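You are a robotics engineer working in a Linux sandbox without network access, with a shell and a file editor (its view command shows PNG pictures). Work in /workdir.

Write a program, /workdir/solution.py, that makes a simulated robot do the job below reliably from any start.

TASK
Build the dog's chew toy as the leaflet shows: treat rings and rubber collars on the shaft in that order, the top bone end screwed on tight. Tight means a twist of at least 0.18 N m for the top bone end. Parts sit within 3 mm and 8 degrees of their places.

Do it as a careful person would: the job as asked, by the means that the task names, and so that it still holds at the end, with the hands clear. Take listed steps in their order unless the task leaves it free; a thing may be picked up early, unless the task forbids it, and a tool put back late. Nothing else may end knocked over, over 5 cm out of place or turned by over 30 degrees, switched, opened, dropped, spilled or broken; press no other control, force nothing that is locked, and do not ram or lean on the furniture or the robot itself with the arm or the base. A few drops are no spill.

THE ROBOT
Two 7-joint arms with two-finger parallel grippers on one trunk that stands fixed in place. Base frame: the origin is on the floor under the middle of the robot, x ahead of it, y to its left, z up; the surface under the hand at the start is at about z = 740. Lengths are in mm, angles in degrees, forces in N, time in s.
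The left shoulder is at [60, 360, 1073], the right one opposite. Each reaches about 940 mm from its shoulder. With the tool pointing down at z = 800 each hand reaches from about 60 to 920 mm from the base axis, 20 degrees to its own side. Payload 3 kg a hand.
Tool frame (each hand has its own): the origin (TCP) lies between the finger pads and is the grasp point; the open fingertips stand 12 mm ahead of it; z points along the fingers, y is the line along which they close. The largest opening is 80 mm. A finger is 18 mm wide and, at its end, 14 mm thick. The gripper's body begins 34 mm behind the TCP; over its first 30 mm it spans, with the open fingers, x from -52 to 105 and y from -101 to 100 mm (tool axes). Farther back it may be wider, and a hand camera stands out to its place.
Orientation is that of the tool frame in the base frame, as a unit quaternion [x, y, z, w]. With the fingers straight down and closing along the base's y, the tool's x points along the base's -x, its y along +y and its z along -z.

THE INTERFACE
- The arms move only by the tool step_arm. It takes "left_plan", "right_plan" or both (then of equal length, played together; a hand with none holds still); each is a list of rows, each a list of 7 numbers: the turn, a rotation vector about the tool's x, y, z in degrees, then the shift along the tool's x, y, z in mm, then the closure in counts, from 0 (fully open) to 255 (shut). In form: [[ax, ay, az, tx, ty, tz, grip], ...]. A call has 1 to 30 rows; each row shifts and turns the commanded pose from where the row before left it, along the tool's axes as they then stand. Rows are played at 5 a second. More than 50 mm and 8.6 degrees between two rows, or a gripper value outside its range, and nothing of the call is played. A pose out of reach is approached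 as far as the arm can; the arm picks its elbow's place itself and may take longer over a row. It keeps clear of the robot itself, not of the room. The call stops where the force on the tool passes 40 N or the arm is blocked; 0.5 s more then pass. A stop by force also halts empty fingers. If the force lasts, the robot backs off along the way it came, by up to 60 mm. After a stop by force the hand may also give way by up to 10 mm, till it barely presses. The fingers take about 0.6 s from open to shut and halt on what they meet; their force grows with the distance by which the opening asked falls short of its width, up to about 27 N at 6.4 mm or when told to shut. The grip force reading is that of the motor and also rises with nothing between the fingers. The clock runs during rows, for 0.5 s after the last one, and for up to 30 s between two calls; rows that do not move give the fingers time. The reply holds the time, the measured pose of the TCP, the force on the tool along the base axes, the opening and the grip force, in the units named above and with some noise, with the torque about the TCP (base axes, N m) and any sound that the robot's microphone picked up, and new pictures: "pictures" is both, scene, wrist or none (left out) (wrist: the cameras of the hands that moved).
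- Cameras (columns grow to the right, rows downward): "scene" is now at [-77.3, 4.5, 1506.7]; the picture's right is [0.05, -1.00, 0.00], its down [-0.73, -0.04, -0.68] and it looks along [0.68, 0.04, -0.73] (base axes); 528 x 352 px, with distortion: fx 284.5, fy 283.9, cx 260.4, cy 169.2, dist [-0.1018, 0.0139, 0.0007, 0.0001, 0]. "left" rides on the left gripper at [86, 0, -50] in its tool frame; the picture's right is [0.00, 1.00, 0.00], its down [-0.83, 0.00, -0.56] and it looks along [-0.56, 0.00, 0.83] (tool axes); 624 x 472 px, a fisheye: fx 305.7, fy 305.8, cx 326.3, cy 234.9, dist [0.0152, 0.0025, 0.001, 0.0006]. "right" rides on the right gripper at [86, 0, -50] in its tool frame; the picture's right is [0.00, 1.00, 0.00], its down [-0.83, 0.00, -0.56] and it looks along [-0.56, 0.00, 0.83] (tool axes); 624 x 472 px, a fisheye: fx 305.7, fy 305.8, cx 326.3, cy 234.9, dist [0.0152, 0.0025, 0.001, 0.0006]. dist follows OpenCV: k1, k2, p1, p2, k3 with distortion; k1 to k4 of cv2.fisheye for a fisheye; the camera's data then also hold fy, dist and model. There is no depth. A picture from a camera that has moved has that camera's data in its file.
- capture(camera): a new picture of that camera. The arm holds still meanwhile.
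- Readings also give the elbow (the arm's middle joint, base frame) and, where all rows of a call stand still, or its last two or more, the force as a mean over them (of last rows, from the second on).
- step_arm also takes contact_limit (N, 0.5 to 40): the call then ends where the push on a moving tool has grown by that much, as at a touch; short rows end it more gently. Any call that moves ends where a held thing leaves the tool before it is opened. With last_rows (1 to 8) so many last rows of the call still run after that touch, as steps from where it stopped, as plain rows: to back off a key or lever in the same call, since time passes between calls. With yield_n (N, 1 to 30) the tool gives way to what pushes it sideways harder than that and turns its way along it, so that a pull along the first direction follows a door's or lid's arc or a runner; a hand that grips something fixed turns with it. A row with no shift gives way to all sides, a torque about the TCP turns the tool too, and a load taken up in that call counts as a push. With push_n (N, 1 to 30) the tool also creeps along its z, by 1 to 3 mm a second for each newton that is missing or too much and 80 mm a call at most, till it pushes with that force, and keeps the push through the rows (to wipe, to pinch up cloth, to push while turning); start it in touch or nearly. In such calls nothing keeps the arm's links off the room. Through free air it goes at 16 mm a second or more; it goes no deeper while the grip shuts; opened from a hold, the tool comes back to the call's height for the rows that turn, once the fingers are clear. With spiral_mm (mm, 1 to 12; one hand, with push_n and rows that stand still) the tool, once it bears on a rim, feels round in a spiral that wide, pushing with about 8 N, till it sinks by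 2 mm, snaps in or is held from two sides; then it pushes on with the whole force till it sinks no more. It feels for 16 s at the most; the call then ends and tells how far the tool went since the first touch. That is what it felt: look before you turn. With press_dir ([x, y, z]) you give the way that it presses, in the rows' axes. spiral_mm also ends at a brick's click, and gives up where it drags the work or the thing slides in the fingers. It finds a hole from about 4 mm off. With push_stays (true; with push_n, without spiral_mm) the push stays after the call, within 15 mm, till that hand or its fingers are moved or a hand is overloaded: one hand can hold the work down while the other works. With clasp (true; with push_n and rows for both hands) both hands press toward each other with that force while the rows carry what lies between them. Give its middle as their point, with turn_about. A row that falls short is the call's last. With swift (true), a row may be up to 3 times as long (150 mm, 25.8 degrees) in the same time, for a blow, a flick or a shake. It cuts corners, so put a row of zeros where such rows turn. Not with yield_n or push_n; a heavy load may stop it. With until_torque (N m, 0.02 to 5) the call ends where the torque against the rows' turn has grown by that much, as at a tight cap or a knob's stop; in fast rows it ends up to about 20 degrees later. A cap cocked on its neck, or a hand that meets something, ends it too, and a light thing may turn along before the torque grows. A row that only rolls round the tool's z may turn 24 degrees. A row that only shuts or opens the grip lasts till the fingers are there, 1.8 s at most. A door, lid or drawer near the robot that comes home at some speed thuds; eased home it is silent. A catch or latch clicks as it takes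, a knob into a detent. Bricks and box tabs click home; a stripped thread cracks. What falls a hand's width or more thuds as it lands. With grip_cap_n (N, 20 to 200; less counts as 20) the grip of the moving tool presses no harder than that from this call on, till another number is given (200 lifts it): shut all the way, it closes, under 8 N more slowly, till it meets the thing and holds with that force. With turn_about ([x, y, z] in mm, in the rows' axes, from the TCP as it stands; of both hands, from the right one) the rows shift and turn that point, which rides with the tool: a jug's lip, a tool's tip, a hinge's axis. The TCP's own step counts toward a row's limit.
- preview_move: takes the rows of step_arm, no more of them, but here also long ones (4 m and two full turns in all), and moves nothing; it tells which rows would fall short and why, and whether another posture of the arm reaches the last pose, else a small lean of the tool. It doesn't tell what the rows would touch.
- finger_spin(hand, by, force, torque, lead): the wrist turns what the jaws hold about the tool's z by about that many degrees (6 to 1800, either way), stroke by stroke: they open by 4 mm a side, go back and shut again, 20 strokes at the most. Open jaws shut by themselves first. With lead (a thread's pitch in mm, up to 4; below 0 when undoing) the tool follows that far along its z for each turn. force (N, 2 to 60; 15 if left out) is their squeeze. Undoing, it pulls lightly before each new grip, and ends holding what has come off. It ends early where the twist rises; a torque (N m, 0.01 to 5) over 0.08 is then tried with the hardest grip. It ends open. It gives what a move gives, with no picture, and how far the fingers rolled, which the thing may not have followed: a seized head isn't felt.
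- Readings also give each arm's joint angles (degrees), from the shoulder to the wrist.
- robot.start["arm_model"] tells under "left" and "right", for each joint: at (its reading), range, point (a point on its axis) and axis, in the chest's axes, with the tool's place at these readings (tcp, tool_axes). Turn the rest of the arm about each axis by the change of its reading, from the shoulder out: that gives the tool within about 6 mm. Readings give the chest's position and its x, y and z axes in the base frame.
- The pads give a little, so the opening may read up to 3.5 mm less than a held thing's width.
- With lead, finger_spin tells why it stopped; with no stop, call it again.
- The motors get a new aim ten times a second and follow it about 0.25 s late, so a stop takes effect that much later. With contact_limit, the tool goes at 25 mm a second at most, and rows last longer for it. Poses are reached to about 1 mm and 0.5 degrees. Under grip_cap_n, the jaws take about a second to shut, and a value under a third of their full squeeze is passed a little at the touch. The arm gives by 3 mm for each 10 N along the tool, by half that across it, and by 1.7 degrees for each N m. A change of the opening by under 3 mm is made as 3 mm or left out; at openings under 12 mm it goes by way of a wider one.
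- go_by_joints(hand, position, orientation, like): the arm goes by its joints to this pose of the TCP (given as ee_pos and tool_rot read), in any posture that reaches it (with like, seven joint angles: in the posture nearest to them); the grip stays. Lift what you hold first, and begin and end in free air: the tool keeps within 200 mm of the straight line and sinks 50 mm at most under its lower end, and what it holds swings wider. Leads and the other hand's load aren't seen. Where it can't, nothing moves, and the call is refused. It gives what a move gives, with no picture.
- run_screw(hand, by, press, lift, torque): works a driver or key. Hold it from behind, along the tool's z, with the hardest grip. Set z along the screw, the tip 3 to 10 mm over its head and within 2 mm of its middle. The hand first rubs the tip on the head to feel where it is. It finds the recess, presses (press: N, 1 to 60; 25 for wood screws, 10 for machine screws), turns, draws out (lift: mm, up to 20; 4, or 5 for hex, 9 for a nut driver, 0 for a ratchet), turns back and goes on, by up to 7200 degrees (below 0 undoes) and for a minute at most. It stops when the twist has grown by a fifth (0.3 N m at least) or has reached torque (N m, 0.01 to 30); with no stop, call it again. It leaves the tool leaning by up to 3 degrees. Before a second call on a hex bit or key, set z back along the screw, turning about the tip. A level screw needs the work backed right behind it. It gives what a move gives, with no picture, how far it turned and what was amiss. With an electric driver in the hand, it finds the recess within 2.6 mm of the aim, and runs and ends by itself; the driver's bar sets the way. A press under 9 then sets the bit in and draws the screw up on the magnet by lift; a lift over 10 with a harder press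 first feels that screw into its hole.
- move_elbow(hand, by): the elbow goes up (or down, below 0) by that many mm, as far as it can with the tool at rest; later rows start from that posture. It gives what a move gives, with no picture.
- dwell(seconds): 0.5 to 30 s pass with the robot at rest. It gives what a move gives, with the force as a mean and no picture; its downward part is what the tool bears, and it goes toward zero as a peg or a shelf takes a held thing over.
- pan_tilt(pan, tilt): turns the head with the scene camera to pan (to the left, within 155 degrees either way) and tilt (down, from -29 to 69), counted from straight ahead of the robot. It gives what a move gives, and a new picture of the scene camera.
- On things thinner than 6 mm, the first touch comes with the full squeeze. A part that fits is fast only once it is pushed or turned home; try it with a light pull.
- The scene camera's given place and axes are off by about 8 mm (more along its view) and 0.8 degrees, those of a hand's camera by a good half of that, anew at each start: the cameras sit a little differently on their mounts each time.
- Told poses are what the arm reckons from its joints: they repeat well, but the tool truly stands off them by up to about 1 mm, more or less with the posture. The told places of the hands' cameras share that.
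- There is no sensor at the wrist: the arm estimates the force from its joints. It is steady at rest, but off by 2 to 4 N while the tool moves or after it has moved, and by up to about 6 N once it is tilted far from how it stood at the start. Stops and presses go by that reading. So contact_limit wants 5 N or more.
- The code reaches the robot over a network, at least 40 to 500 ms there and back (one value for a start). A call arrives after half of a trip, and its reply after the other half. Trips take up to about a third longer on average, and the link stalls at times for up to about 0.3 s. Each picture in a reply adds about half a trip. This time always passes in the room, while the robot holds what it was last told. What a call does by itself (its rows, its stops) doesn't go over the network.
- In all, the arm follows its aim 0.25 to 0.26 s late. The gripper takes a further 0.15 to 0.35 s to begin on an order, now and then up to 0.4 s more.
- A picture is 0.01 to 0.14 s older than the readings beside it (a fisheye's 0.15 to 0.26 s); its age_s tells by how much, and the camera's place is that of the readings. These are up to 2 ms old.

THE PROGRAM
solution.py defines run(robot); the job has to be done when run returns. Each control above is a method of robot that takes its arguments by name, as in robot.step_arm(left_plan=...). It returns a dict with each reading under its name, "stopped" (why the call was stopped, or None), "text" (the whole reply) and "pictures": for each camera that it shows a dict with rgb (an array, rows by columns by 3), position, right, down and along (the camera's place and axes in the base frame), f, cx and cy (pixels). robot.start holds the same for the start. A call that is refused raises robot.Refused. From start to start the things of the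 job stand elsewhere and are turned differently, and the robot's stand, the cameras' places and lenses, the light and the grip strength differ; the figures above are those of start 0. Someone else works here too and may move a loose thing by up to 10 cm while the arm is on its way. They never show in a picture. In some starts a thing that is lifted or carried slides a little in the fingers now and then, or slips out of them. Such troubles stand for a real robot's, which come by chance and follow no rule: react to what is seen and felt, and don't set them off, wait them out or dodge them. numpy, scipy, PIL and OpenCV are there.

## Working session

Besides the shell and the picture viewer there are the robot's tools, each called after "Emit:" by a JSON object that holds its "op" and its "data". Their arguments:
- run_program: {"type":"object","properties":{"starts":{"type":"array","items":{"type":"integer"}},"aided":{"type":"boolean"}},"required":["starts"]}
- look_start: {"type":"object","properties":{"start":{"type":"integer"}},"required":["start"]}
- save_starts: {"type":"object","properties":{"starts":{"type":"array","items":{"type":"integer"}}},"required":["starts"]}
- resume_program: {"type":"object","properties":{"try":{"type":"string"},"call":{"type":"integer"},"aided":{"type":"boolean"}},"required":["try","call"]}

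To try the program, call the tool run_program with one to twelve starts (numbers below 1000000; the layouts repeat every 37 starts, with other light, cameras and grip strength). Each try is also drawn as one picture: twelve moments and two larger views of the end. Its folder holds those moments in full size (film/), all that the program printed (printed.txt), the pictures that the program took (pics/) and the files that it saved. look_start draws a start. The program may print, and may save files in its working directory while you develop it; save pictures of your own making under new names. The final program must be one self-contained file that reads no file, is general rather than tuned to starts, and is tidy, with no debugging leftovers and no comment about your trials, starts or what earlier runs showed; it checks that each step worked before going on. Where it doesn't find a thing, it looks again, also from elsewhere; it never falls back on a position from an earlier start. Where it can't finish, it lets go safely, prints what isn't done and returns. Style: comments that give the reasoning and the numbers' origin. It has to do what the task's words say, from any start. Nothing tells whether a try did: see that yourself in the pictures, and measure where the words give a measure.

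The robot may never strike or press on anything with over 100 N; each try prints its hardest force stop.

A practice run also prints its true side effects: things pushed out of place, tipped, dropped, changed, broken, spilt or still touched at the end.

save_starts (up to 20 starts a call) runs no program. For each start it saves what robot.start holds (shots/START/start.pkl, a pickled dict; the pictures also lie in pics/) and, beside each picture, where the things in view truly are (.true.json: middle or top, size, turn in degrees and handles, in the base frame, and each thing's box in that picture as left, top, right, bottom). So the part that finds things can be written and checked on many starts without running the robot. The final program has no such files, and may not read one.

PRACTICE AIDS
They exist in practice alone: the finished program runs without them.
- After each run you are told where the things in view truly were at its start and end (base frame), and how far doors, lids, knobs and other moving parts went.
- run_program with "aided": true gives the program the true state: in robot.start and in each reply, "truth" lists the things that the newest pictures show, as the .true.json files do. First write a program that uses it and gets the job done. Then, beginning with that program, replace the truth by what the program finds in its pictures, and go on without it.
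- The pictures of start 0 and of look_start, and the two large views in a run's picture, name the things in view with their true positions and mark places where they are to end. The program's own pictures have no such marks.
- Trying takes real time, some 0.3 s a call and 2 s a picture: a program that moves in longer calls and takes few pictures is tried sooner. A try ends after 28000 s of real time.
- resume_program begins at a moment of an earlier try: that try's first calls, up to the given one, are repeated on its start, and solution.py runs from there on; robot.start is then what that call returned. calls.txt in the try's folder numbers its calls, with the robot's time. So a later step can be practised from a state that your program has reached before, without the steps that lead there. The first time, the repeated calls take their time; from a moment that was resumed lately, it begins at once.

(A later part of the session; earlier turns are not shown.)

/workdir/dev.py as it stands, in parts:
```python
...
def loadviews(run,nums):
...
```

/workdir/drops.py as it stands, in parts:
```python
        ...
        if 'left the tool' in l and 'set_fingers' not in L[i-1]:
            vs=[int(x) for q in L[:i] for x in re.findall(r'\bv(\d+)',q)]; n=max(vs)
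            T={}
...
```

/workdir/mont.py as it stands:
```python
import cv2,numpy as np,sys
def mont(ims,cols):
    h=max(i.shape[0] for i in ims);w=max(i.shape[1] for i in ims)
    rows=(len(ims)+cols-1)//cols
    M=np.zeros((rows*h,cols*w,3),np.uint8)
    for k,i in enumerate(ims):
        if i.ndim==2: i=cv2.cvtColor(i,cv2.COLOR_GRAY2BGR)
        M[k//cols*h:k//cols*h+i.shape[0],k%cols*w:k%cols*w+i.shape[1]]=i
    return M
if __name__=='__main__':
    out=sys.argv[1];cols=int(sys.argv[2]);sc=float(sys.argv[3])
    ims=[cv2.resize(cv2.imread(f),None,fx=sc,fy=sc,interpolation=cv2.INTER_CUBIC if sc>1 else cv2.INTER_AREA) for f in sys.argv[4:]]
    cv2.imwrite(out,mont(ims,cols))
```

View /workdir/v/a.png

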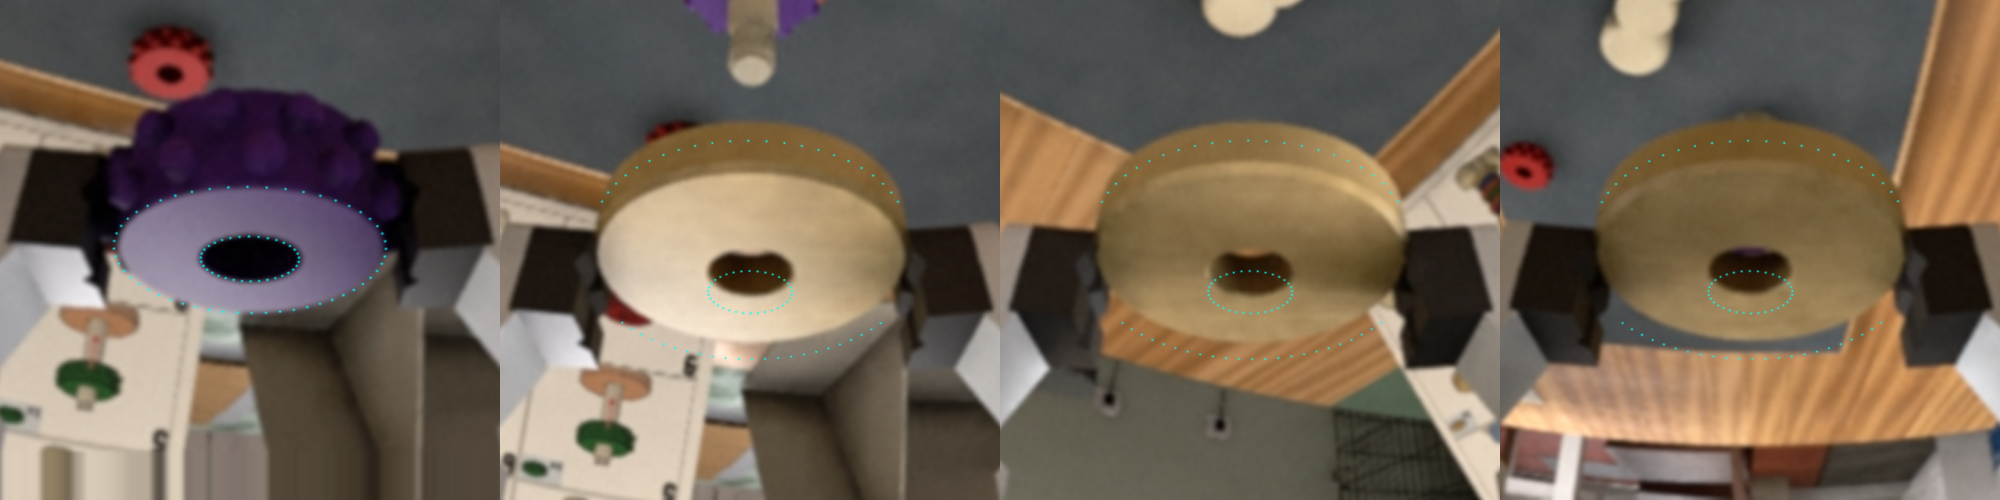

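```bash
cd /workdir && cat runs/019_start10/printed.txt | tail -9; grep -n -A32 " tighten " runs/019_start10/log.txt | cut -c1-200 | head -60; cat > a_.py <<'E'
from dev import *
import re
L=open('runs/019_start10/log.txt').read()
i=L.index(' tighten ')
ns=sorted({int(x) for x in re.findall(r'\bv(\d+)',L[i:i+2500])})[:4]
for v in loadviews('runs/019_start10',ns):
    print(v.n,v.tool.pos,v.tool.yaw,v.gap,[(x['name'],x['centre'],x['yaw'],x['tilt']) for x in v.truth if 'bone' in x['name']])
E
python3 a_.py
```

```text
the rawhide ring is on the shaft
the red collar is on the shaft
the toy does not hang where it should
the shaft is not to be seen standing on its board
the shaft is not to be seen standing on its board
the shaft is not to be seen standing on its board
the shaft is not to be seen standing on its board
the shaft is not to be seen standing on its board
not done: screw the top bone end on tight
738: 749.6 c453    tighten right
739- 749.6 c453      carry_toy right [617.4   0.  752. ] y90.0 t0.0 122.00
740- 758.8 c456      left.travel [617.4  88.6 861. ] y-90.0 t60.0
741- 766.4 c461      fit [shaft@[618.3   0.7 810. ] y-93.5 t4.9] [v66, v67] [0.33]
742- 766.4 c461      !! the toy does not hang where it should
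743- 766.4 c461    !! the toy does not hang where it should
744- 766.4 c461  stand_back
745- 766.4 c461    withdraw left
746- 766.4 c461      left.set_fingers 62
747- 768.5 c462        ->  [617.   89.1 860.6] y-90.0 t60.0 F[-0.6, 1.9, 5.6] M[0.34, 0.02, -0.05] gap61.6 gf0.1 q7 -141.1 w-19 
748- 770.1 c463    right.set_down 874.00
749- 770.1 c463      right.feel_to [617.2   0.1 896.9] y110.2 t0.3
750- 770.1 c464        STOP stopped in row 16 (right hand): the force on the tool changed by as much as was asked; the commanded pose now lies on the row's line, as far along as the tool got
751- 773.9 c464        -> True [617.6   0.3 900.5] y110.2 t0.3 F[-1.0, -1.1, -4.6] M[0.05, -0.01, 0.2] gap33.4 gf26.4 q7 -76.3 w32 
752- 773.9 c464      right.set_fingers 50.00
753- 775.7 c465        ->  [617.6   0.3 900.4] y110.2 t0.3 F[-1.7, -1.0, -2.4] M[-0.05, -0.12, 0.14] gap50.6 gf0.0 q7 -76.3 w32 
754- 777.1 c466      ->  [617.2   0.2 945.7] y110.2 t0.3 F[0.8, -1.8, -1.4] M[0.1, 0.13, 0.1] gap50.6 gf0.1 q7 -76.3 w32 
755- 777.1 c466  look_around
756- 777.1 c466    survey 0
757- 777.1 c466      left.travel [ 420.  500. 1030.] y-0.0 t0.0
758- 782.9 c468      right.travel [ 690. -110. 1005.] y-60.0 t0.0
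759- 788.1 c470      right.travel [ 680. -270. 1005.] y90.0 t0.0
760- 792.9 c472      right.travel [ 600. -200. 1005.] y-0.0 t8.0
761- 796.5 c474      right.travel [ 420. -500. 1030.] y-0.0 t0.0
762- 799.4 c475      left.travel [ 690.  110. 1005.] y60.0 t0.0
763- 802.6 c477      left.travel [ 680.  270. 1005.] y-90.0 t0.0
764- 807.4 c479      left.travel [ 600.  200. 1005.] y-0.0 t8.0
765- 810.9 c481      -> [6]  
766- 810.9 c481    locate [6]
767- 810.9 c481      -> False count 8 
768-                    shaft@[617.4   0.  752. ] y90.0 t0.0 err[10.4 60.   0. ] yaw71.0
769-                    top@[617.6   0.5 874. ] y110.2 t0.0 err[10.6 60.5  0. ] yaw69.2 cpu15
770- 810.9 c481    survey 1
66 [616.9  89.1 860.6] -90.02967220849327 61.6 [('bone shaft', [632.0, -35.0, 882.0], -94.0, 27), ('top bone end', [620.0, -7.0, 943.0], 110.0, 27)]
67 [617.3  -0.2 953. ] 110.2047181388478 33.4 [('bone shaft', [632.0, -35.0, 883.0], -94.0, 27), ('top bone end', [620.0, -7.0, 943.0], 110.0, 27)]
```

```bash
cd /workdir && sed -n 725,738p runs/019_start10/log.txt | cut -c1-220; sed -n 452,463p runs/019_start10/calls.txt; grep -h "true\|mass\|weight" start0/pics/000_scene*.json | head -3; ls runs/019_start10 | grep -v "^v"
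```

```text
 740.8 c447          fit [top@[ 654.4 -259.6  873.8] y66.2 t0.5] [v65] [0.94]
 740.8 c447          base_under_top v65 751.98
 740.8 c447            fit [shaft@[ 654.3 -259.5  752. ] y45.7 t0.0] [v65] [0.94]
 740.8 c447            -> [0.94, shaft@[ 654.3 -259.5  752. ] y45.7 t0.0]  
 740.8 c447          ->  shaft@[ 654.3 -259.5  752. ] y45.7 t0.0 err[-0.7  1.5 -0. ] yaw0.7 top top@[ 654.4 -259.6  873.8] y66.2 t0.5 err[-0.7  1.3 -0.2] yaw0.2 rel 21 
 740.8 c447        take right top@[ 654.4 -259.6  873.8] y66.2 t0.0 grip(c0 gap48.0 [ 0.   0.  18.5] y-0.0 t0.0)
 740.8 c447          right.feel_to [ 654.4 -259.6  902.3] y66.2 t0.0 limit=7
 743.6 c448            -> False [ 654.  -260.2  902.8] y66.3 t0.4 F[0.5, -2.4, 0.7] M[0.13, 0.05, 0.27] gap59.6 gf0.0 q7 -60.3 w12 
 743.6 c448          right.sink_to [ 654.4 -259.6  892.3] y66.2 t0.0
 747.6 c452            ->  [ 654.2 -259.8  892.6] y66.3 t0.2 F[-0.1, -1.9, 0.6] M[0.13, 0.09, 0.29] gap59.6 gf0.0 q7 -60.5 w12 
 747.6 c452          right.set_fingers 0.00
 749.6 c453            ->  [ 654.2 -259.6  892.7] y66.2 t0.4 F[0.2, -1.4, -0.1] M[0.11, 0.15, 0.31] gap33.4 gf26.8 q7 -60.6 w12 
 749.6 c453          ->  [ 654.2 -259.6  892.7] y66.2 t0.4 F[0.2, -1.4, -0.1] M[0.11, 0.15, 0.31] gap33.4 gf26.8 q7 -60.6 w12 
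 749.6 c453    tighten right
452 747.6 s step_arm
453 749.6 s step_arm
454 750.8 s step_arm
455 757.4 s step_arm
456 758.8 s step_arm
457 763.4 s step_arm
458 764.8 s step_arm
459 766.4 s step_arm
460 766.5 s capture
461 766.7 s capture
462 768.5 s step_arm
463 770.1 s step_arm
calls.txt
film
film.png
log.txt
pics
printed.txt
solution.py
```

```bash
cd /workdir && for r in runs/018_start* runs/019_start*; do grep -A3 "set_fingers 39" $r/log.txt | grep -o "STOP.*left the tool\|gap[0-9.]* gf[0-9.]*\|set_fingers 39" | tr '\n' ' ' | sed 's/set_fingers 39/|/g; s/STOP[^|]*left the tool/LEFT/g' | awk -v r=$r -F'|' '{s=r; for(i=2;i<=NF;i++){split($i,a," "); s=s" | "a[1]" "a[2]" "(a[1]=="LEFT"?a[3]:"")} print s}'; done; grep -B6 -A12 "falls short" runs/019_start9/log.txt | cut -c1-170 | head -40
```

```text
runs/018_start1 | gap40.1 gf4.0  | gap39.9 gf5.0  | gap40.1 gf5.2  | LEFT gap36.3 gf30.7 | LEFT gap36.3 gf30.4 | LEFT gap36.1 gf29.7 | gap40.1 gf3.8  | gap40.3 gf6.1  | gap40.5 gf5.6 
runs/018_start2 | gap40.5 gf3.6  | gap40.5 gf4.1  | gap40.5 gf4.4  | gap40.2 gf2.9 
runs/018_start3 | gap39.9 gf2.1  | LEFT gap37.8 gf18.2 | gap39.9 gf2.4  | gap40.8 gf3.3  | gap40.5 gf3.2  | gap40.5 gf3.8 
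runs/018_start4 | gap40.5 gf4.7  | gap39.8 gf2.5  | gap40.2 gf5.5  | gap40.4 gf4.9 
runs/019_start10 | gap40.3 gf3.0  | gap40.7 gf4.1  | gap40.5 gf6.1  | gap40.7 gf4.7  | gap40.3 gf3.5 
runs/019_start11 | gap40.6 gf4.3  | gap40.5 gf4.4  | gap40.8 gf3.9  | gap40.6 gf4.6  | gap39.9 gf3.1 
runs/019_start12 | gap40.3 gf4.0  | gap40.3 gf4.7  | gap40.3 gf4.3  | gap40.3 gf3.3  | gap40.3 gf3.3 
runs/019_start13 | gap40.3 gf6.9  | LEFT gap39.1 gf1.9 | LEFT gap37.4 gf24.6 | LEFT gap39.4 gf2.3 | gap40.3 gf5.3 
runs/019_start4 | gap40.5 gf4.9  | gap39.8 gf2.3  | gap40.2 gf5.9  | gap40.4 gf4.5 
runs/019_start5 | LEFT gap37.6 gf22.5 | LEFT gap37.4 gf22.1 | LEFT gap38.6 gf0.3 | gap40.1 gf3.7  | gap40.1 gf3.0  | gap40.7 gf4.3  | gap40.5 gf4.5 
runs/019_start6 | gap40.4 gf5.4  | gap40.3 gf4.6  | LEFT gap37.2 gf24.0 | gap39.9 gf6.8  | gap39.7 gf3.6  | gap40.3 gf4.9  | gap40.3 gf4.6 
runs/019_start7 | gap40.8 gf3.5  | gap40.5 gf5.6  | gap40.2 gf2.4  | gap40.8 gf2.9  | gap40.5 gf3.8 
runs/019_start8 | LEFT gap37.6 gf18.6 | gap39.6 gf2.9  | gap39.6 gf2.2  | gap40.5 gf3.7  | gap40.5 gf3.5 
runs/019_start9 | gap39.9 gf4.1  | gap40.2 gf6.6  | LEFT gap37.0 gf34.2 | gap40.0 gf6.2  | gap39.8 gf4.0 
  94.1 c44         ->  [851.1 -14.6 768.4] y-149.9 t33.9 F[-0.1, 1.1, -0.7] M[0.1, 0.09, 0.18] gap63.6 gf0.1 q7 -182.9 w142 
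  94.1 c44       right.set_fingers 0.00
  96.3 c45         ->  [851.1 -14.6 768.5] y-149.9 t33.9 F[-0.2, 1.0, -0.7] M[0.13, 0.08, 0.18] gap48.6 gf45.0 q7 -182.9 w142 
  96.3 c45       ->  [851.1 -14.6 768.5] y-149.9 t33.9 F[-0.2, 1.0, -0.7] M[0.13, 0.08, 0.18] gap48.6 gf45.0 q7 -182.9 w142 
  96.3 c45     set_aside right
  96.3 c45       right.travel [ 778.9 -149.5  793.5] y-73.7 t33.9
 108.6 c54         !! the right arm falls short of its goal
 108.6 c54       !! the right arm falls short of its goal
 108.6 c54     !! the right arm falls short of its goal
 108.6 c54   stand_back
 108.6 c54   look_around
 108.6 c54     survey 0
 108.6 c54       right.travel [ 690. -110. 1005.] y-60.0 t0.0
 118.1 c62         !! the right arm falls short of its goal
 118.1 c62       !! the right arm falls short of its goal
 118.1 c62     !! the right arm falls short of its goal
 118.1 c62   stand_back
 118.1 c62   look_around
 118.1 c62     survey 0
 118.1 c62       right.travel [ 690. -110. 1005.] y-60.0 t0.0
 127.8 c67       right.travel [ 680. -270. 1005.] y90.0 t0.0
 135.5 c70       right.travel [ 600. -200. 1005.] y-0.0 t8.0
 140.4 c72       right.travel [ 420. -500. 1030.] y-0.0 t0.0
 144.4 c73       left.travel [ 690.  110. 1005.] y60.0 t0.0
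 147.6 c75       left.travel [ 680.  270. 1005.] y-90.0 t0.0
 152.3 c77       left.travel [ 600.  200. 1005.] y-0.0 t8.0
 155.9 c79       -> [6]  
 155.9 c79     locate [6]
```

```bash
cd /workdir && grep -A22 "gap36.1 gf29.7" runs/018_start1/log.txt | cut -c1-200 | head -24; grep -A8 "gap39.4 gf2.3" runs/019_start13/log.txt | grep -o "gap.*" | head -3; grep -A18 "gap38.6 gf0.3" runs/019_start5/log.txt | cut -c1-150 | head -8;  grep -A22 "gap39.1 gf1.9" runs/019_start13/log.txt | grep -o "gap.*" | head
```

```text
 448.1 c258        ->  [597.4   2.  765.8] y30.1 t0.0 F[1.5, 2.6, 0.6] M[-0.38, 0.2, -0.1] gap36.1 gf29.7 q7 26.5 w-49 
 448.1 c258      right.set_fingers 56.00
 449.8 c259        ->  [597.5   2.  765.8] y30.1 t0.0 F[1.7, 2.6, 0.8] M[-0.38, 0.21, -0.1] gap56.0 gf0.2 q7 26.5 w-49 
 449.8 c259      !! the fingers missed the purple collar
 449.8 c259    !! the fingers missed the purple collar
 449.8 c259  look_around
 449.8 c259    survey 0
 449.8 c259      right.travel [ 690. -110. 1005.] y-60.0 t0.0
 454.7 c262      right.travel [ 680. -270. 1005.] y90.0 t0.0
 459.4 c264      right.travel [ 600. -200. 1005.] y-0.0 t8.0
 462.9 c266      right.travel [ 420. -500. 1030.] y-0.0 t0.0
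 465.7 c267      left.travel [ 690.  110. 1005.] y60.0 t0.0
 469.2 c269      left.travel [ 680.  270. 1005.] y-90.0 t0.0
 473.9 c271      left.travel [ 600.  200. 1005.] y-0.0 t8.0
 477.4 c273      -> [6]  
 477.4 c273    locate [6]
 477.4 c273      -> True count 5 
                    shaft@[ 726.4 -245.5  752. ] y79.8 t0.0 err[ 0.4 -0.5  0. ] yaw-0.2
                    purple@[596.9   1.5 752. ] y-0.0 t0.0 err[-0.1 -0.5  0.5]
                    rawhide@[726.3 204.5 752. ] y-0.0 t0.0 err[ 0.3 -0.5  0.5]
                    red@[824.5 120.7 752. ] y0.0 t0.0 err[-0.5 -0.3  0.5]
                    top@[788.1   9.4 752. ] y84.0 t0.0 err[-0.9 -0.6  0. ] yaw-0.0 cpu18
 477.4 c273  fetch purple
gap39.4 gf2.3 q7 8.9 w-44 
gap39.4 gf2.3 q7 8.9 w-44 
 115.6 c56         ->  [594.3  39.4 765.4] y-29.9 t0.0 F[-1.0, -2.7, 2.2] M[0.36, -0.03, -0.14] gap38.6 gf0.3 q7 13.9 w46 
 115.6 c56       left.set_fingers 58.00
 117.8 c57         ->  [594.3  39.3 765.4] y-30.0 t0.0 F[-1.0, -2.4, 2.3] M[0.33, -0.05, -0.15] gap57.8 gf0.1 q7 13.9 w46 
 117.8 c57       !! the fingers missed the blue collar
 117.8 c57     !! the fingers missed the blue collar
 117.8 c57   stand_back
 117.8 c57   look_around
 117.8 c57     survey 0
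gap39.1 gf1.9 q7 8.7 w-48 
gap39.1 gf1.9 q7 8.7 w-48 
gap40.3 gf5.3 q7 -74.0 w35 
gap40.3 gf5.2 q7 -73.8 w35 
gap41.3 gf10.9 q7 -73.7 w35 
gap58.3 gf0.0 q7 -73.7 w35 
```

```bash
cd /workdir && for r in runs/017* runs/019_start*; do echo -n "$r: "; awk '/ tighten /{f=1} /put_back/{f=0} f' $r/log.txt | grep -A1 "twist 3" | grep -o "M\[[^]]*\]" | sed 's/.*, //; s/\]//' | tr '\n' ' '; echo -n " | free: "; grep -A1 "twist 1[0-9][0-9]" $r/log.txt | grep -o "M\[[^]]*\]" | sed 's/.*, //; s/\]//' | tr '\n' ' '; echo -n " | rel "; grep -o "rel -*[0-9]*" $r/log.txt | tail -4 | sed 's/rel //' | tr '\n' ' '; echo; done
```

```text
runs/017_start0:  | free:  | rel 
runs/019_start10:  | free: 0.11 0.08 0.06 0.03 0.14 0.15 0.01 0.26  | rel -31 19 70 21 
runs/019_start11: 0.2 0.19 0.3 0.22 0.03 0.11 0.31 0.51 0.56 0.52 0.51 0.1 0.35 0.49 0.46 0.81  | free: -0.1 0.17 0.04 -0.05 -0.02 -0.05 0.01 0.0 0.0  | rel 21 5 8 7 
runs/019_start12: 0.38 0.36 0.38 0.39 0.29 0.33 0.29 0.59 0.74 0.7  | free: 0.14 0.1 0.04 0.2 0.23 0.08 0.1 0.25  | rel 16 1 2 2 
runs/019_start13: 0.36 0.47 0.49 0.58 0.28 0.3 0.43 0.42 0.67 0.9  | free: 0.19 0.17 0.13 0.06 0.14 0.09 0.37 0.2  | rel 20 24 75 22 
runs/019_start4: 0.23 0.28 0.39 0.28 0.26 0.29 0.24 0.54 0.79 0.64  | free: 0.14 0.05 0.17 0.15 -0.03 0.07 0.09 -0.03  | rel 21 9 9 10 
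runs/019_start5: 0.12 0.19 0.24 0.25 0.22 0.09 0.08 0.22 0.35 0.42 0.44 0.53 0.58 0.57 0.57 0.48  | free: -0.06 0.05 0.04 0.04 -0.01 -0.03 0.04 -0.13 0.06  | rel 18 -2 -2 -2 
runs/019_start6: 0.28 0.08 0.12 0.2 0.15 0.19 0.28 0.36 0.33 0.57 0.58 0.47 0.44 0.38 0.59 0.83  | free: -0.11 0.05 0.11 0.22 0.0 -0.15 -0.01 0.12 0.1 0.07  | rel 21 4 5 5 
runs/019_start7: 0.33 0.44 0.41 0.38 0.38 0.3 0.46 0.63 0.69 0.63 0.7 0.62 0.63 0.6 0.48 0.71  | free: 0.09 0.09 0.19 0.12 0.09 0.09 0.16 0.12 0.09 0.26  | rel -46 5 60 16 
runs/019_start8:  | free:  | rel 
runs/019_start9: 0.26 0.34 0.47 0.5 0.3 0.31 0.6 0.48 0.76 0.86  | free: 0.06 0.16 0.03 0.03 0.22 0.2 0.07 -0.05 0.15 0.2  | rel 21 8 9 8 
```

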